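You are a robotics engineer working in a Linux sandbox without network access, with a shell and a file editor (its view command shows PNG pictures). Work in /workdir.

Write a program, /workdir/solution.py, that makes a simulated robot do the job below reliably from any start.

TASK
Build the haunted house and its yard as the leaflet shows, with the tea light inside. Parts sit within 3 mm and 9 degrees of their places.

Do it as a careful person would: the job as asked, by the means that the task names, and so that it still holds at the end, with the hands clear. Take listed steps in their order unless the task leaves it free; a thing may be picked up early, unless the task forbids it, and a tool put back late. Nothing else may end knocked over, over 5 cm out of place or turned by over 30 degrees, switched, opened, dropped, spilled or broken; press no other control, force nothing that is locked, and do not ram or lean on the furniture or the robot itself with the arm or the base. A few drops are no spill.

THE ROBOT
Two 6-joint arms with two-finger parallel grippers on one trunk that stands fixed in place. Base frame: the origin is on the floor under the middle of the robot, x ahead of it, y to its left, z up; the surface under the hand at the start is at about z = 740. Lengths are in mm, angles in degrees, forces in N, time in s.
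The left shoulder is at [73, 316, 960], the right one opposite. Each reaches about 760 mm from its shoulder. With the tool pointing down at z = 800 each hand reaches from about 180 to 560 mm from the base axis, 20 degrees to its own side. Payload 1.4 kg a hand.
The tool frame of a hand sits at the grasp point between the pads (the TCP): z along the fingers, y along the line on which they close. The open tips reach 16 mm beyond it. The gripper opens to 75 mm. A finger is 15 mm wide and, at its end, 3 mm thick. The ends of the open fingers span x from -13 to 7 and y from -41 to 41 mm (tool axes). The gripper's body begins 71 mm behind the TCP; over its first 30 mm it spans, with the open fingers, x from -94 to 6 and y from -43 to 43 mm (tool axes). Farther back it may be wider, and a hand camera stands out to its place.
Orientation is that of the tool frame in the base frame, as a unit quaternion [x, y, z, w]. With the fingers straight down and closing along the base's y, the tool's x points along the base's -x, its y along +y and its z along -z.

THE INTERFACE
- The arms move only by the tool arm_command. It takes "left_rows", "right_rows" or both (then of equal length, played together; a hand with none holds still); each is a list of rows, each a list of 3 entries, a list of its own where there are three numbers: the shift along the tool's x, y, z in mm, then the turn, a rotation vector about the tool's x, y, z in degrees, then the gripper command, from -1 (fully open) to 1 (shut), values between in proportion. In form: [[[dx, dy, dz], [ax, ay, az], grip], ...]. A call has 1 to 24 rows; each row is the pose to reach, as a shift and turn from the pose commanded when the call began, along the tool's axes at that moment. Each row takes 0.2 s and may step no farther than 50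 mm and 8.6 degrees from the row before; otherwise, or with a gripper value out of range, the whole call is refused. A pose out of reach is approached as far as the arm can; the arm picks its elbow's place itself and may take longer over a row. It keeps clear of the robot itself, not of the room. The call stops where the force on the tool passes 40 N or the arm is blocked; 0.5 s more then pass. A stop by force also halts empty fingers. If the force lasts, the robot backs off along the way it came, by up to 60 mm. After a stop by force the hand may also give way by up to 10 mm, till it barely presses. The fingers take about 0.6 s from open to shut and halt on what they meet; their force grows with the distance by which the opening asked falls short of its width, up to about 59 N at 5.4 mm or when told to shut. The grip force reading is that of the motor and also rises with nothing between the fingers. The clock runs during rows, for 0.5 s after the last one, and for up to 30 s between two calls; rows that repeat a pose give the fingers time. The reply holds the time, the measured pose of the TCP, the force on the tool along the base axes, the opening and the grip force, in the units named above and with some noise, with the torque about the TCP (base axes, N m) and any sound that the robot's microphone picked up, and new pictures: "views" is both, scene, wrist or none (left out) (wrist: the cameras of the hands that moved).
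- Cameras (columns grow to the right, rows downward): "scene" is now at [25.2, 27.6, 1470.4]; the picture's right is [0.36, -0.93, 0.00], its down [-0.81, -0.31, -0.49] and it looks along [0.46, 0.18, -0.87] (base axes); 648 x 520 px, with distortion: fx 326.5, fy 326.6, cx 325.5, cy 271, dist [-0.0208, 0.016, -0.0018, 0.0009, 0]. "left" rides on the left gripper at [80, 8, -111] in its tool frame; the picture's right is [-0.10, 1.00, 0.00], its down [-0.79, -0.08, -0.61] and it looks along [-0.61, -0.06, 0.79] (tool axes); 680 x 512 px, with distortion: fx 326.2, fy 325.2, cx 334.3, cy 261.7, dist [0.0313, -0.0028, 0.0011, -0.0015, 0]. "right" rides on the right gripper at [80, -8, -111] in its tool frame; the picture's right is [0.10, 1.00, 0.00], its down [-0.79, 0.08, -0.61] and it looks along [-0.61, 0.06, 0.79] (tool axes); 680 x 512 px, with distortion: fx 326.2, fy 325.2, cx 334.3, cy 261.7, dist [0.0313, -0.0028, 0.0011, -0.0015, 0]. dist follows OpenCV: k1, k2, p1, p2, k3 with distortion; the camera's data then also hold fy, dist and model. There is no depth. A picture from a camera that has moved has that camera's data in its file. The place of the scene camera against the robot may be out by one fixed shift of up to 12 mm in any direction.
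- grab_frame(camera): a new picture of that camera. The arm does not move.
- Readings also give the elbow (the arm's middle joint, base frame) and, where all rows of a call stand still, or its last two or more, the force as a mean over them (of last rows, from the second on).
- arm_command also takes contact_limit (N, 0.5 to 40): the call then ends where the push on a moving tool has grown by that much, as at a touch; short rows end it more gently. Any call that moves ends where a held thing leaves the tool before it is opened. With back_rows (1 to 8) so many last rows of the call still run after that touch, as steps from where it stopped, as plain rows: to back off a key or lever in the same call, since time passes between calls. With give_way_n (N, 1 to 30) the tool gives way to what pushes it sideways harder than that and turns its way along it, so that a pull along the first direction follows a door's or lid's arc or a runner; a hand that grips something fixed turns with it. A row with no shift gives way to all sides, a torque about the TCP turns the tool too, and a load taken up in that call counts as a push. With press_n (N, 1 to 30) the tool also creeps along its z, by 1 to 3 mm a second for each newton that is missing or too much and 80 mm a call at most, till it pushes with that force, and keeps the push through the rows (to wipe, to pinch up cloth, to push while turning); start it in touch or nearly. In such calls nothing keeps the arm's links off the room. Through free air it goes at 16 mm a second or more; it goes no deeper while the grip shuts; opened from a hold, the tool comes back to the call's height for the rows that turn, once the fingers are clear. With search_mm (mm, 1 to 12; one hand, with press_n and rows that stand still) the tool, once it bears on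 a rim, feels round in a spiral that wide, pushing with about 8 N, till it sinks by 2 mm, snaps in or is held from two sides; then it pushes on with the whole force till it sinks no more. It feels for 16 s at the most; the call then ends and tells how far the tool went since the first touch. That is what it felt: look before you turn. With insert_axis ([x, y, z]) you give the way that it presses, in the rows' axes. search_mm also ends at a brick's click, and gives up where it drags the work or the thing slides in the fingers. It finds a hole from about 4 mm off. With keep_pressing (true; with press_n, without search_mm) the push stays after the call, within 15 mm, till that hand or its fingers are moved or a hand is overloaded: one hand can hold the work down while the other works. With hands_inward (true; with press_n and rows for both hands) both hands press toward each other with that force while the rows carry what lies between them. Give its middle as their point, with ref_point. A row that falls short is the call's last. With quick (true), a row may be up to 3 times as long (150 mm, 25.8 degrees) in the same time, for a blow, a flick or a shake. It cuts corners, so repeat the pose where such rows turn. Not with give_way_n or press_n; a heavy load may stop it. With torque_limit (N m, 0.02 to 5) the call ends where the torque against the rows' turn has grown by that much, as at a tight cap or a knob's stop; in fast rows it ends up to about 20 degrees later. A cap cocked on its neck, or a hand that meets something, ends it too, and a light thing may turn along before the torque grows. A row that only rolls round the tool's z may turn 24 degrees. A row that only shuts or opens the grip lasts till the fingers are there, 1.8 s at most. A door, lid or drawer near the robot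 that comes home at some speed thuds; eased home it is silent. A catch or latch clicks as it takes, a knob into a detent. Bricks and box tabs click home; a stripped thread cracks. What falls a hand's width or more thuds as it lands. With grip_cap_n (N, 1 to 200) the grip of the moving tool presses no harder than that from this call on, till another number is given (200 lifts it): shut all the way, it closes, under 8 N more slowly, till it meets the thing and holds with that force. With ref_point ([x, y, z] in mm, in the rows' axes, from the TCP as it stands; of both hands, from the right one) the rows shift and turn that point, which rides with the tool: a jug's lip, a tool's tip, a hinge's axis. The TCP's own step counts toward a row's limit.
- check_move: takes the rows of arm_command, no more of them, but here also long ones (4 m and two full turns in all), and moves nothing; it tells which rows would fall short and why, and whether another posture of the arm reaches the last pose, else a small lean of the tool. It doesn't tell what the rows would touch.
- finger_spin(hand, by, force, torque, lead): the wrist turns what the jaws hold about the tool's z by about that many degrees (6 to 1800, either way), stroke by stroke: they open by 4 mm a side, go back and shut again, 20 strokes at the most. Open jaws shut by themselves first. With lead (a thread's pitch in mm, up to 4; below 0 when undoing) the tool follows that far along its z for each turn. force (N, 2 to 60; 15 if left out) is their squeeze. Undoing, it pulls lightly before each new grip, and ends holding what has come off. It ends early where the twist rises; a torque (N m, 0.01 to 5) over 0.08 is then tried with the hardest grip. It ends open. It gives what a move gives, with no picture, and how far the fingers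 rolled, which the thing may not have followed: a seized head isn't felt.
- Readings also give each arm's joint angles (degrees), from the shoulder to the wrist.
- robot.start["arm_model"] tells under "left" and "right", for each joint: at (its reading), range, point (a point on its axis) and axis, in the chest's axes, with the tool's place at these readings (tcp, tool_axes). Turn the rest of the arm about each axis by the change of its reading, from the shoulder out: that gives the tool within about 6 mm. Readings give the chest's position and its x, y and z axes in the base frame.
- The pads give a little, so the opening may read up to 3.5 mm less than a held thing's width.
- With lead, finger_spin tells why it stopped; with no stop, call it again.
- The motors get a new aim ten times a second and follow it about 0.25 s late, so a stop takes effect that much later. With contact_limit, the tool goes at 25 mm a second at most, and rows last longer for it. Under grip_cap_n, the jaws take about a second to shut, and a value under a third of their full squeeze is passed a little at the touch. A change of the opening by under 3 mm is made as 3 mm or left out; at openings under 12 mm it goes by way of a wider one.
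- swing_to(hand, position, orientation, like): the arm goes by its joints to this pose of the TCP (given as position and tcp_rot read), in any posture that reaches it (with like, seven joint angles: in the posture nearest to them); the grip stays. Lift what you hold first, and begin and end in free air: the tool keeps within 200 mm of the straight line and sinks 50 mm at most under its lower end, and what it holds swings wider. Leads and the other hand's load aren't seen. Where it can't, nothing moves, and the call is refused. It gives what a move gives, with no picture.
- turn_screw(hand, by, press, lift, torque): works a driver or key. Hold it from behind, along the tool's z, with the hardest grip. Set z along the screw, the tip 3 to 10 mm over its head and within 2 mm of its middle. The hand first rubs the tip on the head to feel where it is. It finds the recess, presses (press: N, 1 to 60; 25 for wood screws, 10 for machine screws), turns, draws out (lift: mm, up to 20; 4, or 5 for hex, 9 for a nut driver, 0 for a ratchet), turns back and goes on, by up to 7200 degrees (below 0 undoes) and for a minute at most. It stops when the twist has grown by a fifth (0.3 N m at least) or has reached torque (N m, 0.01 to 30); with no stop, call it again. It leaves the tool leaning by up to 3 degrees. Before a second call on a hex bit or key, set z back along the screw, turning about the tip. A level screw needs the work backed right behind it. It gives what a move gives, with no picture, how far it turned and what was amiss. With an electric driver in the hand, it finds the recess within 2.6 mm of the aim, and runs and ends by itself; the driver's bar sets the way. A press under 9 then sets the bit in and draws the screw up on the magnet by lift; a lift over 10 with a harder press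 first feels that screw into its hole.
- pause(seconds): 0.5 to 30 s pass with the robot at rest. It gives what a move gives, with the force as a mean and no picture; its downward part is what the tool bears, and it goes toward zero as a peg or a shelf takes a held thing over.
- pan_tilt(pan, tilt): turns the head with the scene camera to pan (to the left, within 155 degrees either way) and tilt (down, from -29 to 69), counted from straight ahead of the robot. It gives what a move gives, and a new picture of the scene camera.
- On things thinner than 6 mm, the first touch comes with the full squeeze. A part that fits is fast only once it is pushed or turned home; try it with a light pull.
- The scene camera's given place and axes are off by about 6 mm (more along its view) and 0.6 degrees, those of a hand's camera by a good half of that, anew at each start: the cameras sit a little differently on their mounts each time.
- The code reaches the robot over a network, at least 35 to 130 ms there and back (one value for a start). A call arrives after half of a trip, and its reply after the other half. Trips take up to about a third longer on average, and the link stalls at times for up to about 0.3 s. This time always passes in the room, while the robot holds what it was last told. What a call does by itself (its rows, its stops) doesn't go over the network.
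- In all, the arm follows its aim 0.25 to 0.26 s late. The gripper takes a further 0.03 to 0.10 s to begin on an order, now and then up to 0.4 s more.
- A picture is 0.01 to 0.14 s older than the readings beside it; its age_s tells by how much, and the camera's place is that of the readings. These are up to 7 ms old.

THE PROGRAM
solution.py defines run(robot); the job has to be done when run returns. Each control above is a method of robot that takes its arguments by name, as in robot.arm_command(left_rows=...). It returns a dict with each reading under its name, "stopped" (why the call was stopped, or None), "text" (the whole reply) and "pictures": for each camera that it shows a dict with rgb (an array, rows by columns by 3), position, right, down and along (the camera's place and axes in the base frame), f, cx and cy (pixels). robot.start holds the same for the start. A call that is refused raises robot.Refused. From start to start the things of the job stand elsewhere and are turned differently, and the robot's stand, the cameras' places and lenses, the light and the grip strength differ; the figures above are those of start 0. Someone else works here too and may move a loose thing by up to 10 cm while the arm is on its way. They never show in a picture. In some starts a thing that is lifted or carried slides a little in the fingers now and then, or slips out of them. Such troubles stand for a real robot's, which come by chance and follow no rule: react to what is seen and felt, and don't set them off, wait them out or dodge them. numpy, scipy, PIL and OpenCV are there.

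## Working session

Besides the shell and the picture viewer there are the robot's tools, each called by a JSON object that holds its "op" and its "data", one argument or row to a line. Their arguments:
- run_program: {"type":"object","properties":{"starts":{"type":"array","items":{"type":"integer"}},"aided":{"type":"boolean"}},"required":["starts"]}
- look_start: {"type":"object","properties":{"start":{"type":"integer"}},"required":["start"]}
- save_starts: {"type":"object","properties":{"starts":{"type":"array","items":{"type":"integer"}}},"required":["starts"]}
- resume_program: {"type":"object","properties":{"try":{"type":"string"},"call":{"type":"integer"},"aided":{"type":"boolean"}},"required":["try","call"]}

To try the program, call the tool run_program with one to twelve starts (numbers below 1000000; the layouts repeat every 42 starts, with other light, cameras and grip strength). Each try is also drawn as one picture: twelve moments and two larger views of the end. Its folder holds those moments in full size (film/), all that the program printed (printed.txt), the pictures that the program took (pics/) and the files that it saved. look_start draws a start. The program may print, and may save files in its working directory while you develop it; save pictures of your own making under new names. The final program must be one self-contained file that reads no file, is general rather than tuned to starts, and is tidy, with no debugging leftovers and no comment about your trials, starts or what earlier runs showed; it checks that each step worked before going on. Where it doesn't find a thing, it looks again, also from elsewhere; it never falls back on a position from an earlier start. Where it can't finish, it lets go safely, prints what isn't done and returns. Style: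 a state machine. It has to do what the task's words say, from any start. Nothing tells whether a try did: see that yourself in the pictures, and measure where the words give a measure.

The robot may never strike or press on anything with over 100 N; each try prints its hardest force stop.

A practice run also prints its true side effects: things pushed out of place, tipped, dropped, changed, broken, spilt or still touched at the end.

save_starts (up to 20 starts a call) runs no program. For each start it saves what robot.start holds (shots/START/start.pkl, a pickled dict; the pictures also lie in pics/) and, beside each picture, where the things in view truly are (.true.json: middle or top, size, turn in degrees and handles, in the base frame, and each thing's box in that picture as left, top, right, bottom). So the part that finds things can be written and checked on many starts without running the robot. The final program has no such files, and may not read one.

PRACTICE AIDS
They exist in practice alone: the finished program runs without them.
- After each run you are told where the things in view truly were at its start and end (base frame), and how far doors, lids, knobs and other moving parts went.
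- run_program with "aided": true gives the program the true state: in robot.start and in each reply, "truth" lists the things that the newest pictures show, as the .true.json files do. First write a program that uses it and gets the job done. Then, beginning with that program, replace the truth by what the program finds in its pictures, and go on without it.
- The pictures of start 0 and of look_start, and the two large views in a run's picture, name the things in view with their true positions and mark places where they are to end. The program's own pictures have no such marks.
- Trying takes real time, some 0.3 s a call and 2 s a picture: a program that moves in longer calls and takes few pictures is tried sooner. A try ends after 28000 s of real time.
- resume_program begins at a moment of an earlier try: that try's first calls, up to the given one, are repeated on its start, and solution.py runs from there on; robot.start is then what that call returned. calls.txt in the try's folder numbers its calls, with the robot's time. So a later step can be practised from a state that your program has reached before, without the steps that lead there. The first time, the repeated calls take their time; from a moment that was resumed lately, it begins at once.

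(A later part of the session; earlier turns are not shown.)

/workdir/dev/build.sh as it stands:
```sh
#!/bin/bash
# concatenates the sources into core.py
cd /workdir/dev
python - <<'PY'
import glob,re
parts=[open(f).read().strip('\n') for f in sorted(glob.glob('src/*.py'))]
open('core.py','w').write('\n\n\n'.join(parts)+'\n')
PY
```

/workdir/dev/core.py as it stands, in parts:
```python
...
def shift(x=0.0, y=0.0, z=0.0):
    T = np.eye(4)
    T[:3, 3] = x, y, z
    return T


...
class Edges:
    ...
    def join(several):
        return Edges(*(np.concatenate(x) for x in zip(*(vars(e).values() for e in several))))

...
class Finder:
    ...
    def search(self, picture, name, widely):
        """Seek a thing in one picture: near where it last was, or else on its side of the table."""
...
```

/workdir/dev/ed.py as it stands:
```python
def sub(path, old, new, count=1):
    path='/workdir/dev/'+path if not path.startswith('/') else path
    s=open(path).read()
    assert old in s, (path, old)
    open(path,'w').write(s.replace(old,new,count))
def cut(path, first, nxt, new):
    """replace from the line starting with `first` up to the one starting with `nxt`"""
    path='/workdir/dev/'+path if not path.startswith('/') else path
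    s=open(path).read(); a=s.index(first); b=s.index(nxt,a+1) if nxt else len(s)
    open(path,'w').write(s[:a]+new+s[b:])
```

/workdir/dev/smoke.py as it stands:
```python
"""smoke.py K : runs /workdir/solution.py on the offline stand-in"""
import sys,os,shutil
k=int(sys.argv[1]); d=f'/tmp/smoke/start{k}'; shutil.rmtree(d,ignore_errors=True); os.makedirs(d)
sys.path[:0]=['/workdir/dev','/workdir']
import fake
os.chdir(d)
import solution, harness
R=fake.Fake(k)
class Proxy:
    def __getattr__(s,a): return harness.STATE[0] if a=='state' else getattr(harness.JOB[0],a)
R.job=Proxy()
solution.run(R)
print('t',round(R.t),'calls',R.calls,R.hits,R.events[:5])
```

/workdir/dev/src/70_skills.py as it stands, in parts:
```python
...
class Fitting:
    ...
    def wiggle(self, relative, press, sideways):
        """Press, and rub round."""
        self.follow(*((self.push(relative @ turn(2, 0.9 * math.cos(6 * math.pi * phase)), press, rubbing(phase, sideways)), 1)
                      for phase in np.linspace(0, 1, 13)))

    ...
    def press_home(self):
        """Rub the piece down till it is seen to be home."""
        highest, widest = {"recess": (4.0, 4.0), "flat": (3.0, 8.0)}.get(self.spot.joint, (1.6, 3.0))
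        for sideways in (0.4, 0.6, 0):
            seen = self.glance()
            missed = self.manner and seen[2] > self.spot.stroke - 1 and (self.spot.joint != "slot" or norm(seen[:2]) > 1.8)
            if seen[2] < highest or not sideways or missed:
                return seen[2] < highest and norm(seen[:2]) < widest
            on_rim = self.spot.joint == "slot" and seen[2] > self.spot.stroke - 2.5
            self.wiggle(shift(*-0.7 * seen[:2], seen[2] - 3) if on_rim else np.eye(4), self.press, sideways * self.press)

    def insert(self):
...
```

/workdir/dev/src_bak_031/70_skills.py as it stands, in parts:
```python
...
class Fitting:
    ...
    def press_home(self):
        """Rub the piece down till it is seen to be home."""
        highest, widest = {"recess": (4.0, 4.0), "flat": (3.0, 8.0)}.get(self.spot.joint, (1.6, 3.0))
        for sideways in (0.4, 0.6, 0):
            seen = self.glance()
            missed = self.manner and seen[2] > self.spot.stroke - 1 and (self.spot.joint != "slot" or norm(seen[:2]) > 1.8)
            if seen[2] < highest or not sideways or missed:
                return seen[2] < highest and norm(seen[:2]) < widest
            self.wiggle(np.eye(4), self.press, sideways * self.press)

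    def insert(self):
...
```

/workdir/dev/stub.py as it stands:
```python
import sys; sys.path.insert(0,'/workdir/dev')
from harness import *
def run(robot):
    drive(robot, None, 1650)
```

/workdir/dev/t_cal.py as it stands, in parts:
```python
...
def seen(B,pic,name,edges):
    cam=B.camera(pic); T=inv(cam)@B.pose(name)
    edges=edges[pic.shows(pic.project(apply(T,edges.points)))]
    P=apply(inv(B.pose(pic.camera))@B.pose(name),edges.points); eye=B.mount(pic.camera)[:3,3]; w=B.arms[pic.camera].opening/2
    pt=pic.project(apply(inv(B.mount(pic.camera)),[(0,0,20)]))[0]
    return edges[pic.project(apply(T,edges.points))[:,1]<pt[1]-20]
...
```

```bash
cd /workdir/dev; python3 - <<'E'
import glob,re,numpy as np,collections
C=collections.defaultdict(list)
for f in sorted(glob.glob('/workdir/runs/0[23][0-9]_*/log.txt')):
    r=f.split('/')[-2]
    if r<'022' or r>'032': continue
    hop=None; hook=None; g=None
    for l in open(f):
        m=re.search(r'  hop (.*?) (left|right) grasp (\d+) cost \S+ (.*)',l)
        if m: hop=m.group(4); g=int(m.group(3))
        m=re.search(r'GLANCE (hook|land) .* seen \[(.*?)\] state \[(.*?)\]',l)
        if m: hook=m.group(2)+' | '+' '.join(m.group(3).split()[3:])
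        m=re.search(r'INSERT (.*) (left|right) (\w+) manner (\S+) (\w+)',l)
        if m and m.group(3)=='slot':
            if m.group(1) in('ghost',) : print(r,m.group(1),m.group(2),'m',m.group(4),'g',g,hop[:22],m.group(5),hook)
            C[m.group(1),m.group(2),m.group(4),hop[:8]].append(m.group(5)=='OK')
for k in sorted(C): print(k,sum(C[k]),len(C[k]))
E
```

```text
022_start126 ghost right m -1 g 17 to stop base [70.0 -96 OK 0.7 -1.0 -0.2 | 15.9 -0.1 -0.2
022_start126 ghost left m 1 g 16 to place FAIL 4.7 -3.0 4.1 | -17.9 -2.0 -0.3
022_start126 ghost left m 1 g 16 to place FAIL 4.9 1.2 3.4 | -15.0 -1.1 -0.3
022_start126 ghost left m 1 g 16 to place FAIL 5.2 0.6 3.0 | -15.1 -1.8 -0.2
022_start126 ghost left m -1 g 16 to place FAIL 4.1 -3.4 2.2 | 17.1 -1.3 0.3
022_start126 ghost left m -1 g 16 to place FAIL 4.4 -3.1 2.8 | 17.0 -1.2 0.4
022_start126 ghost left m -1 g 16 to place FAIL 4.9 -3.9 3.0 | 17.0 -1.8 0.1
022_start129 ghost left m -1 g 32 to place OK -0.3 -3.5 -0.3 | 16.4 0.3 0.1
022_start136 ghost left m -1 g 32 to place OK 0.9 -0.3 -0.7 | 15.5 -0.3 0.1
022_start139 ghost right m -1 g 15 to stop base [70.0 -96 OK 1.2 -1.3 -0.5 | 15.8 -0.3 0.0
022_start139 ghost left m -1 g 4 to place FAIL 1.4 -1.4 0.1 | 2.1 -0.3 0.7
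022_start139 ghost left m -1 g 4 to place FAIL 1.4 -1.8 0.2 | 2.2 -0.4 0.7
022_start139 ghost left m -1 g 4 to place FAIL 1.0 -3.9 0.2 | 2.2 -0.7 1.2
022_start151 ghost right m -1 g 14 to stop base [-70.0 -9 FAIL -0.3 -1.0 -0.4 | 2.3 0.1 0.7
022_start151 ghost right m -1 g 14 to stop base [-70.0 -9 FAIL 0.1 -1.6 -0.5 | 2.6 0.0 0.3
022_start151 ghost right m -1 g 14 to stop base [-70.0 -9 OK -0.6 -1.2 -0.7 | 15.4 -0.1 -0.3
022_start151 ghost left m -1 g 13 to place OK -0.2 -3.0 -0.1 | 15.9 -0.0 -0.2
022_start153 ghost left m -1 g 36 to place FAIL -0.1 -1.3 0.2 | 2.1 -0.7 0.1
022_start153 ghost left m -1 g 36 to place OK -0.7 -0.5 -0.8 | 15.4 0.0 0.3
022_start164 ghost right m -1 g 15 to place OK 0.8 -2.6 -0.3 | 16.0 0.1 0.0
024_start170 ghost left m -1 g 34 to place FAIL 0.5 0.2 -1.2 | 17.2 -0.7 0.0
024_start170 ghost left m -1 g 34 to place FAIL 0.6 0.2 -1.2 | 16.9 -1.0 -0.0
024_start170 ghost left m -1 g 34 to place FAIL 0.4 0.2 -1.3 | 16.5 -0.8 0.1
024_start170 ghost left m 1 g 34 to place OK -0.2 -0.5 -1.6 | -16.4 -0.2 0.0
024_start182 ghost right m -1 g 15 to place FAIL 0.5 -0.1 -1.4 | 17.4 0.1 -0.0
024_start182 ghost right m -1 g 15 to place FAIL 0.1 -0.0 -1.2 | 17.9 0.4 -0.0
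024_start182 ghost right m -1 g 15 to place FAIL 0.4 -0.1 -0.9 | 17.0 0.3 -0.9
024_start182 ghost right m -1 g 15 to place OK -0.2 -0.3 -1.6 | 16.8 0.9 0.3
024_start186 ghost right m -1 g 14 to stop base [-70.0 -9 OK -0.4 -0.3 -1.9 | 16.4 -0.5 -0.3
024_start186 ghost left m -1 g 13 to place OK 0.0 -0.6 -2.0 | 16.1 -0.4 0.1
024_start196 ghost right m -1 g 47 to stop base [-70.0 -9 FAIL 0.8 -0.6 -1.4 | 17.1 -0.6 0.2
024_start196 ghost right m -1 g 47 to stop base [-70.0 -9 FAIL 0.3 -0.6 -1.3 | 16.8 -0.8 -0.0
024_start196 ghost right m -1 g 47 to stop base [-70.0 -9 OK 1.2 -0.6 -1.6 | 16.2 -0.4 0.3
024_start196 ghost left m -1 g 13 to place FAIL 0.3 -0.5 -1.5 | 16.6 -0.2 -0.3
024_start196 ghost left m -1 g 13 to place OK 0.5 -0.3 -1.5 | 16.3 -0.2 -0.0
024_start197 ghost right m -1 g 15 to stop base [70.0 -96 OK 1.2 -0.2 -1.6 | 15.9 -0.0 -0.1
024_start197 ghost left m -1 g 13 to place OK 0.0 -0.1 -1.6 | 15.6 -0.2 0.1
024_start198 ghost right m -1 g 15 to stop base [70.0 -96 OK 1.3 -0.4 -1.8 | 16.4 0.0 -0.2
024_start198 ghost left m 1 g 16 to place OK -0.6 -0.3 -1.5 | -17.6 0.5 -0.1
024_start199 ghost right m -1 g 14 to stop base [-70.0 -9 FAIL -2.1 -0.5 -1.7 | 15.6 0.3 0.0
024_start199 ghost right m -1 g 14 to stop base [-70.0 -9 OK 0.3 -0.7 -1.8 | 16.0 -0.0 0.2
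024_start199 ghost left m 1 g 43 to place OK 0.2 0.4 -1.5 | -16.8 -0.3 -0.2
024_start200 ghost left m -1 g 6 to stop base [-70.0 -9 FAIL 1.3 -0.1 -1.4 | 16.6 -0.2 0.1
024_start200 ghost left m -1 g 6 to stop base [-70.0 -9 FAIL 1.2 -0.1 -1.3 | 17.0 -0.1 0.1
024_start200 ghost left m -1 g 6 to stop base [-70.0 -9 FAIL 1.0 0.0 -1.3 | 16.4 -0.4 0.1
024_start200 ghost left m -1 g 6 to stop base [-70.0 -9 FAIL -1.0 0.0 -1.2 | 16.7 -0.1 0.0
024_start200 ghost left m -1 g 6 to stop base [-70.0 -9 FAIL -0.1 -0.1 -1.4 | 16.7 -0.1 0.1
024_start200 ghost left m -1 g 6 to stop base [-70.0 -9 FAIL 1.1 -0.1 -1.2 | 16.9 -0.2 0.1
024_start200 ghost left m -1 g 6 to stop base [-70.0 -9 FAIL -0.3 -0.1 -1.4 | 17.2 -0.4 0.3
024_start200 ghost left m -1 g 6 to stop base [-70.0 -9 OK -1.1 -0.4 -1.7 | 16.1 0.0 0.2
024_start200 ghost left m -1 g 8 to stop base [-70.0 -9 OK 1.2 -0.1 -1.8 | 15.5 0.3 0.2
024_start200 ghost left m -1 g 13 to place OK 0.5 -0.1 -1.8 | 16.1 -0.0 -0.1
024_start208 ghost right m -1 g 15 to stop base [70.0 -96 FAIL 0.1 -0.4 -1.5 | 17.7 0.2 0.0
024_start208 ghost right m -1 g 15 to stop base [70.0 -96 OK 0.9 0.1 -1.5 | 16.2 -0.6 0.0
024_start208 ghost left m 1 g 16 to place FAIL 0.1 -0.2 -1.0 | -17.2 0.5 -0.9
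024_start208 ghost left m 1 g 16 to place FAIL 0.2 -0.4 -0.9 | -17.2 0.4 -1.7
024_start208 ghost left m 1 g 16 to place FAIL -0.8 -0.6 -0.9 | -16.9 0.5 -1.8
024_start208 ghost left m 1 g 16 to place FAIL 0.1 -0.9 -1.2 | -17.1 0.1 -1.2
024_start208 ghost left m 1 g 16 to place FAIL 0.3 -0.9 -1.0 | -17.5 0.3 -1.2
024_start208 ghost left m 1 g 16 to place FAIL -1.0 -1.1 -1.1 | -16.6 0.2 -1.0
024_start208 ghost left m -1 g 16 to place OK -1.2 -0.1 -1.9 | 16.7 0.3 -0.9
024_start208 ghost left m -1 g 4 to place FAIL 0.5 -0.2 -1.0 | 16.0 -0.6 -0.7
024_start208 ghost left m -1 g 4 to place FAIL 0.3 -0.6 -0.9 | 16.2 -0.6 -1.3
024_start208 ghost left m -1 g 4 to place FAIL -0.0 -0.3 -0.8 | 15.9 -1.2 -0.8
024_start208 ghost left m -1 g 4 to place FAIL 0.3 -0.2 -1.0 | 15.6 -1.6 -0.3
024_start208 ghost left m -1 g 4 to place FAIL -0.2 -0.3 -0.6 | 16.2 -1.1 -1.2
024_start208 ghost left m -1 g 4 to place FAIL -0.6 -0.3 -0.6 | 15.7 -0.9 -0.9
024_start208 ghost left m -1 g 4 to place FAIL 2.5 -0.1 -0.9 | 17.0 -1.3 -0.9
024_start208 ghost left m -1 g 4 to place FAIL -0.2 -0.0 -0.9 | 17.0 -0.9 -0.9
024_start208 ghost left m -1 g 4 to place FAIL 0.0 -0.2 -1.2 | 17.6 -1.3 -0.9
024_start208 ghost left m -1 g 4 to place FAIL 2.0 -0.1 -0.9 | 17.2 -1.2 -0.9
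024_start208 ghost left m -1 g 4 to place FAIL 2.2 -0.1 -1.1 | 17.4 -1.4 -0.8
024_start208 ghost left m -1 g 4 to place FAIL 2.6 -0.2 -0.8 | 17.0 -0.7 -1.3
024_start208 ghost left m -1 g 4 to place FAIL 0.3 -0.4 -0.9 | 16.6 -0.8 -0.9
024_start208 ghost left m -1 g 4 to place FAIL -0.3 -0.4 -0.7 | 16.6 -1.8 -1.1
024_start208 ghost left m -1 g 4 to place FAIL 0.3 -0.3 -0.8 | 16.5 -0.9 -1.1
024_start208 ghost left m -1 g 4 to place FAIL 1.2 -0.5 -0.5 | 16.0 -2.3 -1.5
024_start208 ghost left m -1 g 4 to place FAIL 0.5 -0.6 -1.0 | 16.9 -1.5 -1.7
024_start208 ghost left m -1 g 4 to place FAIL 0.5 -0.5 -0.9 | 16.5 -1.4 -1.2
024_start208 ghost left m 1 g 4 to place FAIL 0.1 0.0 -1.0 | -15.6 0.2 -0.1
024_start208 ghost left m 1 g 4 to place OK -1.8 -0.0 -2.1 | -17.6 0.8 0.2
025_start212 ghost left m -1 g 34 to place OK -0.3 -0.2 -0.9 | 16.6 0.2 -0.0
025_start228 ghost right m -1 g 14 to stop base [-70.0 -9 OK -0.5 -0.7 -1.6 | 16.5 0.3 0.0
025_start228 ghost left m -1 g 13 to place OK 0.6 -0.8 -1.9 | 16.0 0.2 0.3
025_start233 ghost right m -1 g 13 to place OK 0.1 -0.3 -0.9 | 16.1 0.1 -0.1
025_start236 ghost right m -1 g 15 to place OK 0.5 -0.0 -1.0 | 16.1 -0.3 -0.1
025_start238 ghost right m -1 g 15 to stop base [70.0 -96 OK 1.2 -0.1 -1.1 | 16.0 -0.1 -0.0
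025_start238 ghost left m 1 g 16 to place OK -0.1 -0.3 -0.9 | -16.0 0.1 -0.5
025_start239 ghost left m -1 g 34 to place OK -0.1 -0.2 -1.1 | 16.4 -0.1 0.1
025_start242 ghost left m -1 g 34 to place OK -0.3 0.0 -1.1 | 15.9 -0.4 0.1
025_start243 ghost right m -1 g 15 to stop base [70.0 -96 OK 1.9 -0.2 -0.9 | 16.4 0.1 0.1
025_start243 ghost left m -1 g 4 to place OK 0.1 -0.2 -1.4 | 16.8 -0.3 0.1
025_start246 ghost left m -1 g 64 to place OK 0.5 0.1 -1.4 | 16.7 -0.5 0.1
025_start247 ghost right m -1 g 17 to stop base [70.0 -96 OK 1.7 -0.4 -0.5 | 16.5 -0.1 -0.1
025_start247 ghost left m 1 g 16 to place OK -0.6 -0.1 -1.7 | -16.0 0.8 -0.0
025_start250 ghost right m -1 g 15 to stop base [70.0 -96 OK 1.1 -0.4 -1.2 | 16.0 -0.8 -0.1
025_start250 ghost left m -1 g 4 to place OK 1.1 -0.4 -0.7 | 16.6 -0.6 0.0
025_start251 ghost left m -1 g 32 to place OK -0.1 0.1 -1.2 | 16.2 -0.0 -0.1
026_start296 ghost right m -1 g 15 to stop base [70.0 -96 OK 0.5 -0.3 -1.5 | 16.7 -0.2 0.0
026_start296 ghost left m 1 g 16 to place OK -0.4 -0.1 -0.8 | -16.2 0.5 -0.2
026_start297 ghost left m -1 g 34 to place OK 0.1 0.7 -0.8 | 16.4 -0.2 -1.4
026_start299 ghost right m 1 g 20 to stop base [70.0 -96 OK -0.7 -0.3 -1.7 | -17.0 -0.0 0.2
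026_start299 ghost left m -1 g 15 to place OK 0.8 0.1 -0.5 | 15.7 0.3 -0.4
026_start305 ghost right m -1 g 14 to stop base [-70.0 -9 OK 1.3 -0.0 -0.7 | 15.9 -0.5 0.1
026_start305 ghost left m -1 g 13 to place OK 0.1 -0.5 -2.0 | 16.2 -0.4 0.2
026_start308 ghost right m -1 g 15 to place OK 0.4 -0.3 -2.0 | 15.9 0.0 -0.2
026_start312 ghost right m -1 g 14 to stop base [-70.0 -9 OK 0.1 -0.6 -1.4 | 16.0 0.3 0.3
026_start312 ghost left m -1 g 13 to place OK -0.3 -0.9 -2.0 | 15.8 0.1 -0.2
026_start316 ghost right m -1 g 17 to stop base [70.0 -96 OK 2.7 -0.4 -1.4 | 16.0 0.2 -0.3
026_start316 ghost left m -1 g 41 to place OK 0.9 -0.2 -1.3 | 16.4 -0.5 -0.3
026_start318 ghost right m 1 g 20 to stop base [70.0 -96 OK 0.4 -0.4 -1.5 | -16.9 -0.1 -0.1
026_start318 ghost left m -1 g 15 to place OK -0.5 -0.2 -1.5 | 15.7 -0.1 -0.2
026_start319 ghost right m -1 g 14 to stop base [-70.0 -9 OK -1.3 0.1 -1.1 | 15.6 0.6 -0.2
026_start319 ghost left m -1 g 75 to place OK -0.2 -0.5 -1.8 | 16.1 -0.4 -0.1
026_start322 ghost right m -1 g 15 to stop base [70.0 -96 OK 1.1 -0.4 -1.3 | 16.2 0.0 -0.0
026_start322 ghost left m 1 g 16 to place OK -0.5 0.1 -0.3 | -16.7 0.4 -0.1
026_start325 ghost right m 1 g 25 to place OK -0.2 -0.1 -1.6 | -16.1 0.4 -0.1
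026_start327 ghost left m -1 g 32 to place OK 0.4 -0.1 -0.9 | 16.5 -0.3 0.4
030_start336 ghost right m -1 g 17 to stop base [70.0 -96 OK 1.4 -0.1 -1.8 | 16.2 0.1 0.1
030_start336 ghost left m 1 g 16 to place OK -0.5 -0.4 -1.2 | -15.9 -0.1 -0.3
030_start343 ghost right m -1 g 15 to place OK 0.3 -0.3 -1.2 | 16.0 0.6 0.0
030_start347 ghost right m -1 g 14 to stop base [-70.0 -9 OK 1.3 0.3 -1.5 | 15.6 -0.2 -0.2
030_start347 ghost left m -1 g 13 to place OK 0.2 -0.6 -1.6 | 16.2 -0.2 -0.0
030_start352 ghost left m -1 g 34 to place OK -0.7 0.1 -0.7 | 16.5 -0.4 -0.0
030_start356 ghost left m -1 g 34 to place OK -0.1 0.6 -1.1 | 16.2 -0.2 -1.5
030_start363 ghost left m -1 g 34 to place OK -0.3 -0.1 -1.2 | 16.4 -0.4 -0.4
030_start367 ghost right m -1 g 14 to stop base [-70.0 -9 OK -0.7 0.0 -0.8 | 16.0 0.4 0.2
030_start367 ghost left m 1 g 74 to place OK -0.1 -0.2 -1.3 | -16.6 0.3 0.3
030_start372 ghost left m -1 g 64 to place OK 1.0 0.0 -1.0 | 16.1 -0.4 -0.3
030_start373 ghost right m -1 g 17 to stop base [70.0 -96 OK 1.8 -0.0 -0.4 | 16.2 -0.4 -0.1
030_start373 ghost left m -1 g 13 to place OK 0.4 -0.2 -1.7 | 16.0 -0.1 0.2
030_start374 ghost right m -1 g 15 to place OK 0.9 -0.2 -1.1 | 16.5 0.6 0.4
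030_start377 ghost left m -1 g 32 to place OK -1.5 0.6 -0.0 | 17.1 0.1 0.4
030_start392 ghost right m -1 g 15 to place OK 0.8 -0.0 -1.3 | 15.9 -0.2 0.1
031_start421 ghost left m -1 g 4 to place OK 0.0 0.2 -1.1 | 16.8 0.2 0.1
031_start422 ghost left m -1 g 34 to place OK -0.3 -0.1 -1.0 | 16.3 -0.1 -0.4
031_start423 ghost left m -1 g 4 to place FAIL -0.3 0.3 -0.9 | 16.0 -0.2 -0.6
031_start423 ghost left m -1 g 4 to place OK 0.8 0.4 -1.0 | 15.8 -0.1 -0.3
031_start424 ghost left m -1 g 34 to place OK 0.3 0.1 -1.2 | 16.1 0.1 0.1
031_start425 ghost right m 1 g 20 to stop base [70.0 -96 OK -1.1 -0.3 -2.0 | -16.0 0.1 -0.1
031_start425 ghost left m -1 g 15 to place OK 0.4 -0.1 -1.1 | 15.7 0.2 0.4
031_start426 ghost left m -1 g 34 to place OK 0.2 0.7 -0.9 | 15.8 -0.0 -1.6
031_start428 ghost left m -1 g 32 to place OK -0.9 -0.1 -0.8 | 16.5 -0.2 -0.0
031_start429 ghost left m -1 g 32 to place OK -0.5 -0.2 -1.1 | 16.4 -0.0 0.2
031_start430 ghost left m -1 g 32 to place OK 0.6 -0.4 -1.0 | 16.0 -0.0 0.1
031_start432 ghost left m -1 g 32 to place OK -0.4 1.3 0.6 | 15.8 -0.5 -1.4
031_start433 ghost right m -1 g 15 to stop base [70.0 -96 OK 1.6 0.0 -1.0 | 16.3 -0.1 -0.5
031_start433 ghost left m -1 g 4 to place OK -1.1 0.1 -0.3 | 16.1 -0.4 -0.1
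031_start435 ghost left m -1 g 32 to place FAIL -0.5 -0.1 -0.9 | 16.6 -0.0 0.0
031_start435 ghost left m -1 g 32 to place FAIL -0.4 -0.0 -0.9 | 16.1 0.1 -0.2
031_start435 ghost left m -1 g 32 to place FAIL -0.8 -0.0 -0.8 | 16.3 0.4 -0.0
031_start435 ghost left m 1 g 32 to place OK -0.8 -0.1 -1.1 | -15.8 0.7 0.3
('forked tree', 'left', '-1', 'to place') 14 23
('forked tree', 'left', '-1', 'to stop ') 38 120
('forked tree', 'left', '1', 'to place') 18 60
('forked tree', 'left', '1', 'to stop ') 3 15
('forked tree', 'right', '-1', 'to place') 35 76
('forked tree', 'right', '1', 'to place') 6 18
('ghost', 'left', '-1', 'to place') 43 76
('ghost', 'left', '-1', 'to stop ') 2 9
('ghost', 'left', '1', 'to place') 11 21
('ghost', 'right', '-1', 'to place') 8 11
('ghost', 'right', '-1', 'to stop ') 25 31
('ghost', 'right', '1', 'to place') 1 1
('ghost', 'right', '1', 'to stop ') 3 3
('left fence', 'left', '-1', 'to place') 5 11
('left fence', 'left', '1', 'to place') 1 1
('left fence', 'right', '-1', 'to place') 53 72
('left fence', 'right', '1', 'to stop ') 2 2
('left gravestone', 'left', '-1', 'to place') 1 1
('left gravestone', 'left', '1', 'to place') 1 1
('left gravestone', 'right', '-1', 'to place') 60 86
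('left gravestone', 'right', '-1', 'to stop ') 6 7
('left gravestone', 'right', '1', 'to place') 7 17
('left wall', 'left', '-1', 'to place') 7 19
('left wall', 'left', '1', 'to place') 68 96
('left wall', 'right', '1', 'to place') 1 1
('pumpkin', 'left', '-1', 'to place') 40 43
('pumpkin', 'right', '-1', 'to place') 17 19
('pumpkin', 'right', '-1', 'to stop ') 39 41
('pumpkin', 'right', '1', 'to place') 6 16
('pumpkin', 'right', '1', 'to stop ') 3 3
('ridge', 'left', '1', 'to stop ') 2 2
('right fence', 'right', '-1', 'to place') 41 69
('right fence', 'right', '1', 'to place') 15 20
('right gravestone', 'left', '-1', 'to place') 1 1
('right gravestone', 'left', '1', 'to place') 2 2
('right gravestone', 'right', '-1', 'to place') 60 73
('right gravestone', 'right', '-1', 'to stop ') 5 5
('right gravestone', 'right', '1', 'to place') 2 2
('right gravestone', 'right', '1', 'to stop ') 1 1
('right wall', 'left', '-1', 'to place') 6 11
('right wall', 'left', '1', 'to place') 67 74
('tall tree', 'left', '1', 'to stop ') 1 1
('window gable', 'left', '-1', 'to stop ') 12 26
('window gable', 'left', '1', 'to stop ') 1 10
```

```bash
cd /workdir/dev; python3 - <<'E'
from ed import *
p='src/70_skills.py'
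sub(p,'''            on_rim = self.spot.joint == "slot" and seen[2] > self.spot.stroke - 2.5
            self.wiggle(shift(*-0.7 * seen[:2], seen[2] - 3) if on_rim else np.eye(4), self.press, sideways * self.press)
''','''            self.wiggle(np.eye(4), self.press, sideways * self.press)
''')
E
./build.sh; cp stub.py ../solution.py; cat src/60_planning.py; time python3 smoke.py 17 2>&1 | tail -5
```

```text
# --------------------------------------------------------------------------
# Planning: which hand takes a piece, how, and whether it is set down on the way
# --------------------------------------------------------------------------

BACK_OFF, HOVER = 32.0, 13.0  # from a grasp along the fingers; over a joint
TAKING_GAP, LEAVING_GAP = 17.0, 9.5  # how much wider than the piece the jaws open
STOP_COST, SLIDE_COST, FLIP_COST, MARGINAL, NO_WAY = 5.0, 4.0, 4.0, 25.0, 75.0
RACK_SHIFTS = [(x, y) for x in (-39, -22, 22, 39) for y in (-15, 0, 15)] + [(-32, 28), (-32, -28)]  # it stays near its place
LATER = 0.93  # what a step's cost counts for, against the step before it
OUTLIERS = block((-94, 6), (-46, 46), (-66,)) + block((95,), (-22, 22), (-105,)) + block((-80, -8), (-36, 36), (-170,))
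LAY_BYS = [Spot(board, flat(x, y, 0, yaw), "flat", 0) for board, places in (
    ("base", [(55, -62, 90), (0, -62, 90), (-55, -62, 90), (72, -50, 0), (72, 45, 0)]),
    ("right rack", [(x, y, yaw) for y, yaw in ((-62, 0), (-45, 90)) for x in (-75, -38, 0, 38, 75)])) for x, y, yaw in places]


class NoWay(Trouble):
    """A piece cannot be moved as the boards now lie."""


def strain(margin, least, ample):
    """Cost of a small margin: nothing if it is ample, infinite below the least."""
    return np.where(margin < least, np.inf, 4 * np.clip((ample - margin) / (ample - least), 0, 1)**2)


def jaw_gap(grasp, taking):
    return min(grasp.width + (TAKING_GAP if taking else LEAVING_GAP), FULL_OPENING)


class Station:
    """One hand with one piece at one pose: what each grasp costs there.

    Each grasp may be used in a few manners: when taking, with the plate leaning by its play in the slot;
    when leaving, hooked in from either side.
    """

    def __init__(self, room, name, hand, spot, pose, taking):
        self.room, self.name, self.hand, self.spot, self.pose, self.taking = room, name, hand, spot, pose, taking
        self.grasps, self.board = GRASPS[kind_of(name)], room.poses.get(spot.board, np.eye(4))
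        if taking:
            self.manners = (0.0, 2.5, -2.5) if spot.joint == "slot" else (0.0,)
        else:
            self.manners = (0,) if spot.joint in ("lap", "flat") else (1, -1)
        self.tightness = np.full((len(self.grasps), len(self.manners)), np.nan)

    @cached_property
    def tools(self):
        """Tool poses in the room, by grasp, manner and moment."""
        grips, mouth, tools = np.array([grasp.pose for grasp in self.grasps]), shift(z=self.spot.stroke), []
        for manner in self.manners:
            seat = self.board @ self.pose @ turn(0, manner * self.taking)
            moments = [seat @ grips, seat @ grips @ shift(z=-BACK_OFF), seat @ mouth @ shift(z=HOVER) @ grips]
            if manner and not self.taking:
                edge, draw, lean = hooking(self.spot.joint, manner)
                moments += [seat @ mouth @ leaning(edge, lean, offset) @ grips
                            for offset in ((0, 0, -2), (0, -3 * draw, HOVER))]
            tools.append(np.stack(moments, 1))
        return np.stack(tools, 1)

    def reach_after(self, move):
        """Cost of the reach, by grasp and manner, if the board were moved so."""
        postures = self.room.belief.postures(self.hand, move @ self.tools)
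        least = slack(postures).min(2)
        from_trunk = box_distance(apply(forward(self.hand, np.nan_to_num(postures)), OUTLIERS), ROBOT_BOXES[0]).min((2, 3))
        return (strain(least, 0.3 if self.taking else 1.3, 9.0) + MARGINAL * (least < 2) + strain(from_trunk, 9, 26)
                + np.abs(self.manners) * self.taking * 0.6)

    @cached_property
    def reach(self):
        return self.reach_after(np.eye(4))

    def costs(self, move=None):
        """Cost of each grasp in its best manner; too low for those not yet measured."""
        reach = self.reach if move is None else self.reach_after(move)
        return (reach + np.where(np.isnan(self.tightness), 0, self.tightness)).min(1)

    def measure(self, index):
        """Work out how much room a grasp leaves round the hand and the arm."""
        if np.isnan(self.tightness[index, 0]):
            tools = self.tools[index]
            least = self.room.emptied().clearance(self.hand, tools.reshape(-1, 4, 4), jaw_gap(self.grasps[index], self.taking),
                                                  [self.name], alone=True).reshape(len(tools), -1).min(1)
            self.tightness[index] = strain(least, 0.4, 1.5) if self.spot.joint == "recess" else strain(least, 2.0, 9.0)

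    def manner(self, index, failed=()):
        self.measure(index)
        return self.manners[(self.reach[index] + self.tightness[index] + 6 * np.isin(self.manners, failed)).argmin()]


@dataclass
class Hop:
    """A piece is taken at one station and left at another."""
    cost: float
    index: int  # of the grasp
    start: Station
    end: Station


def best_hop(pairs, bar=NO_WAY, tried=()):
    """The cheapest hop between pairs of stations, each pair with an extra cost; rather not a grasp already tried."""
    def totals(start, end, extra):
        habit = [grasp.cost + 2.0 * tried.count((start.hand, i)) for i, grasp in enumerate(start.grasps)]
        return start.costs() + end.costs() + extra + habit

    pairs = [pair for pair in pairs if pair[0].hand == pair[1].hand and np.isfinite(pair[0].costs()).any()]
    table = np.array([totals(*pair) for pair in pairs] or [[np.inf]])
    while table.min() < bar:
        row, index = np.unravel_index(table.argmin(), table.shape)
        start, end, extra = pairs[row]
        end.measure(index)
        if np.isfinite(end.costs()[index]):
            start.measure(index)
        cost = totals(start, end, extra)[index]
        if cost <= table[row, index]:
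            return Hop(cost, index, start, end)
        table[row, index] = cost
    return None


class Ways:
    """The ways to take a piece to its place: directly, or by setting it down once where it can be held anew."""

    def __init__(self, room, spots, name):
        self.room, self.spots, self.name, source = room, spots, name, spots[name]
        source = replace(source, place=inv(room.poses.get(source.board, np.eye(4))) @ room.poses[name])
        self.source = self.stations(source, source.place, True)
        self.goal = [station for pose in poses_at(LEAFLET[name], name) for station in self.stations(LEAFLET[name], pose, False)]

    def stations(self, spot, pose, taking):
        return [Station(self.room, self.name, hand, spot, pose, taking) for hand in SIDE]

    def to_goal(self, starts):
        """A plate keeps the face that it showed in its rack to the front, if that comes cheap."""
        return [(start, end, FLIP_COST * (self.name not in LOOSE and end.pose[:3, 0] @ end.spot.place[:3, 0] < 0))
                for start in starts for end in self.goal]

    def stops(self):
        """Free spots where the piece can be set down for a while, those that both hands reach well first."""
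        room, name = self.room, self.name
        taken = [spot for other, spot in self.spots.items() if other != name]
        spots = LAY_BYS if name in LOOSE else [
            spot for owner, spot in [*LEAFLET.items(), *STOCK.items()]
            if spot.joint == "slot" and spot is not LEAFLET[name] and spot not in taken and half_foot(owner) >= half_foot(name)
            and (spot.board == "base" or owner == name or name not in TOP_HEAVY)]
        for spot in sorted(spots, key=lambda spot: norm((room.poses[spot.board] @ spot.place)[:2, 3] - (330, 0))):
            for pose in poses_at(spot, name):
                skin = apply(room.poses[spot.board] @ pose, SKINS[kind_of(name)]) + (0, 0, 4)
                if room.distances(skin, [name, spot.board]).min() > 3:
                    yield spot, pose

    def by_stop(self, tried=(), bar=NO_WAY, onward=True):
        """The best hop to a stop. A thing that is to stay there a while is rather not left on the base."""
        best = None
        for spot, pose in self.stops():
            extra = STOP_COST * (4 if spot.board == "base" and not onward else 1)
            first = best_hop(itertools.product(self.source, self.stations(spot, pose, False), [extra]), bar, tried)
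            rest = first and onward and best_hop(self.to_goal(self.stations(spot, pose, True)), bar - first.cost)
            if rest or first and not onward:
                best = replace(first, cost=first.cost + (rest.cost if rest else 0))
                bar = best.cost - 1
                if bar < STOP_COST + 2.5:
                    break
        return best

    def best(self, tried=()):
        """The first hop of the best way, with the cost of the whole way; None if there is none."""
        direct = best_hop(self.to_goal(self.source), tried=tried)
        if direct and direct.cost < STOP_COST + 3 or not (self.served(self.source) and self.served(self.goal)):
            return direct
        return self.by_stop(tried, direct.cost - 1 if direct else NO_WAY) or direct

    @staticmethod
    def served(stations, bar=NO_WAY):
        """Whether any grasp will do at one end of the way."""
        return best_hop(((station, station, 0) for station in stations), 2 * bar) is not None

    def estimate(self, moves):
        """A quick and hopeful guess of the cost, if some boards were moved."""
        def by_hand(stations):
            costs = [station.costs(moves.get(station.spot.board)) for station in stations]
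            return np.reshape(costs, (-1, len(SIDE), len(costs[0]))).min(0)

        habit = np.array([grasp.cost for grasp in self.source[0].grasps])
        source, goal = by_hand(self.source) + habit, by_hand(self.goal)
        return min((source + goal).min(), STOP_COST + 2 + min(source.min(), NO_WAY) + min((goal + habit).min(), NO_WAY))


def footprint(name, pose):
    box = SHAPES[kind_of(name)][0].box
    return apply(pose, block(box[:, 0], box[:, 1], (0,)))[[0, 2, 3, 1], :2]


def apart(a, b):
    """The widest gap between two convex outlines along one of their sides' normals; negative if they overlap."""
    normals = unit(np.vstack([np.roll(outline, 1, 0) - outline for outline in (a, b)])) @ [[0, 1], [-1, 0]]
    a, b = a @ normals.T, b @ normals.T
    return np.maximum(a.min(0) - b.max(0), b.min(0) - a.max(0)).max()


@dataclass
class Slide:
    """A board is drawn over the table to a new pose."""
    cost: float
    board: str
    goal: np.ndarray


class Planner:
    def __init__(self, belief, spots):
        self.belief, self.spots, self.slid, self.homes = belief, spots, Counter(), {}

    def lying(self):
        """The loose things that are neither built in nor in a hand."""
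        return [name for name in LOOSE if self.belief.things[name].parent is None and self.belief.pose(name)[2, 3] > 0]

    def next_hop(self, name, tried, aside=False):
        ways = Ways(Room(self.belief), self.spots, name)
        hop = ways.by_stop(tried, onward=False) if aside else ways.best(tried)
        if hop is None:
            raise NoWay(f"no way to move the {name}")
        return hop

    def end_for(self, hop, misfits):
        """Where a held piece goes, and in which manner.

        As planned if that is still free, in reach and has not failed twice; else to its place or to a stop.
        """
        ways, hand = Ways(Room(self.belief), self.spots, hop.end.name), hop.end.hand
        stops = (station for spot, pose in ways.stops() for station in ways.stations(spot, pose, False))
        blocked = self.in_the_way(ways.name) and LEAFLET[ways.name]
        for end in itertools.chain(ways.stations(hop.end.spot, hop.end.pose, False), ways.goal, stops):
            failed = [manner for spot, manner in misfits if spot is end.spot]
            if end.hand == hand and len(failed) < 2 and end.spot is not blocked:
                end.measure(hop.index)
                if np.isfinite(end.costs()[hop.index]):
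                    return end, end.manner(hop.index, failed)
        return hop.end, hop.end.manner(hop.index)

    def in_the_way(self, name):
        """A loose thing that lies where this piece is to go, or None."""
        room = Room(self.belief)
        skin = apply(room.poses["base"] @ LEAFLET[name].place, SKINS[kind_of(name)])
        for other in (other for other in self.lying() if other != name):
            if room.distances(skin + (0, 0, 15), [thing for thing in room.poses if thing != other]).min() < 8:
                return other
        return None

    def all_ways(self, room, todo):
        """The ways for the pieces still to do, each in the room as it will be at its turn."""
        spots, ways = self.spots, []
        for name in todo:
            ways.append(Ways(room, spots, name))
            room, spots = room.with_poses({name: room.poses["base"] @ LEAFLET[name].place}), spots | {name: LEAFLET[name]}
        return ways

    def passing(self, board, goal):
        """A board's outlines on its way to a pose."""
        return [footprint(board, pose) for pose in ramp(self.belief.pose(board), goal, 3)]

    def swept(self, slide):
        """The loose things that a sliding board would meet. Those laid on it, or level on a rack, ride along."""
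        riders = [name for name in Room(self.belief).lying_on(slide.board) if self.spots[name].board == slide.board
                  or slide.board in RACKS and tilt_of(self.belief.pose(name)) < 6]
        return [name for name in self.lying() if name not in riders and min(
            apart(outline, footprint(name, self.belief.pose(name))) for outline in self.passing(slide.board, slide.goal)) < 6]

    def slides(self, board, origin, shifts, turns, front):
        """The slides on which a board neither meets another nor leaves the table; a rack keeps the base's way free."""
        here, slides = self.belief.pose(board), []
        others = [footprint(name, self.belief.pose(name)) for name in BOARDS if name != board]
        if board in RACKS and not self.slid["base"]:
            others += [footprint("base", shift(x) @ self.belief.pose("base")) for x in (-90, -180)]
        least = [min(6.0, apart(footprint(board, here), other)) - 0.1 for other in others]
        for (x, y), yaw in itertools.product(shifts, turns):
            goal = flat(origin[0, 3] + x, origin[1, 3] + y, TOP, heading(origin) + yaw)
            slide = Slide(SLIDE_COST * (1 + 3 * self.slid[board]), board, goal)
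            if goal[0, 3] > front + 50 and all(apart(outline, other) > room for outline in self.passing(board, goal)
                                               for other, room in zip(others, least)):
                overhang, (distance, angle) = max(0.0, front + 110 - goal[0, 3]), gap(here, goal)
                slide.cost += STOP_COST * len(self.swept(slide)) + distance / 60 + angle / 20 + overhang / 15
                slides.append(slide)
        return slides

    def handle(self, slide):
        """The best way to hold a board all along a slide: by itself or by a plate that stands in it."""
        room, best = Room(self.belief), None
        rooms = room, room.moved(slide.board, slide.goal)
        handles = [name for name in self.belief.children(slide.board) if self.spots[name].joint == "slot" and name not in TOP_HEAVY]
        if slide.board == "base" and self.spots["tea light"] is not LEAFLET["tea light"]:
            handles = ["base"]
        for name in handles:
            spot = Spot(slide.board, inv(room.poses[slide.board]) @ room.poses[name], "flat", 0)
            pairs = [(*(Station(each, name, hand, spot, spot.place, True) for each in rooms), norm(spot.place[:2, 3]) / 60)
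                     for hand in SIDE]
            best = best_hop(pairs, best.cost if best else NO_WAY) or best
        return best

    def best_slide(self, slides, ways, costs, todo):
        """The slide that makes the rest of the job cheapest, its next steps above all; None if the board is best left."""
        weights = LATER ** np.arange(len(todo))
        room, best, bar, hardest = Room(self.belief), None, weights @ costs, np.argsort(-weights * costs)
        guesses = [slide.cost + sum(weights[i] * ways[i].estimate({slide.board: slide.goal @ inv(room.poses[slide.board])})
                                    for i in hardest[:7]) for slide in slides]
        judged = []
        for slide in (slides[i] for i in np.argsort(guesses)):
            if len(judged) == (3 if bar < NO_WAY / 2 else 8):
                break
            if any(gap(slide.goal, goal)[0] + 1.5 * gap(slide.goal, goal)[1] < 38 for goal in judged):
                continue
            if self.handle(slide):
                judged.append(slide.goal)
                total, after = slide.cost, self.all_ways(room.moved(slide.board, slide.goal), todo)
                for i in hardest:
                    total += weights[i] * self.cost(after[i]) if total < bar else 0
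                if total < bar:
                    best, bar = slide, total
        return best

    def cost(self, ways):
        hop = ways.best()
        return hop.cost if hop else NO_WAY * (3 - ways.served(ways.source) - ways.served(ways.goal))

    def rack_slide(self, todo, front):
        """A slide that brings a piece from the edge of the arms' reach well into it, or None."""
        room = Room(self.belief)
        ways = self.all_ways(room, todo)
        for rack in (rack for rack in RACKS if self.slid[rack] < 3):
            on_rack = self.belief.children(rack) + room.lying_on(rack)
            if any(way.name in on_rack and not way.served(way.source, MARGINAL) for way in ways):
                slides = self.slides(rack, self.homes.setdefault(rack, room.poses[rack]), RACK_SHIFTS, range(-14, 15, 7), front)
                slide = self.best_slide(slides, ways, [self.cost(way) for way in ways], todo)
                if slide:
                    return slide
        return None

    def base_slide(self, todo, front):
        """A slide of the base that is worth while, or None."""
        ways = self.all_ways(Room(self.belief), todo)
        costs = [self.cost(way) for way in ways]
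        if self.slid["base"] > 3 or max(costs) < 12 + 10 * self.slid["base"]:
            return None
        shifts = itertools.product(range(60, -220, -30), range(-60, 61, 20))
        return self.best_slide(self.slides("base", self.belief.pose("base"), shifts, range(-20, 21, 10), front), ways, costs, todo)
753 The haunted house and its yard are built.
t 753 calls 480 {'FIT tea light r fine base': -2.0, 'RELEASE tea light r fine base': -5.7} []
real	1m11.718s
user	1m10.935s
sys	0m0.720s
```

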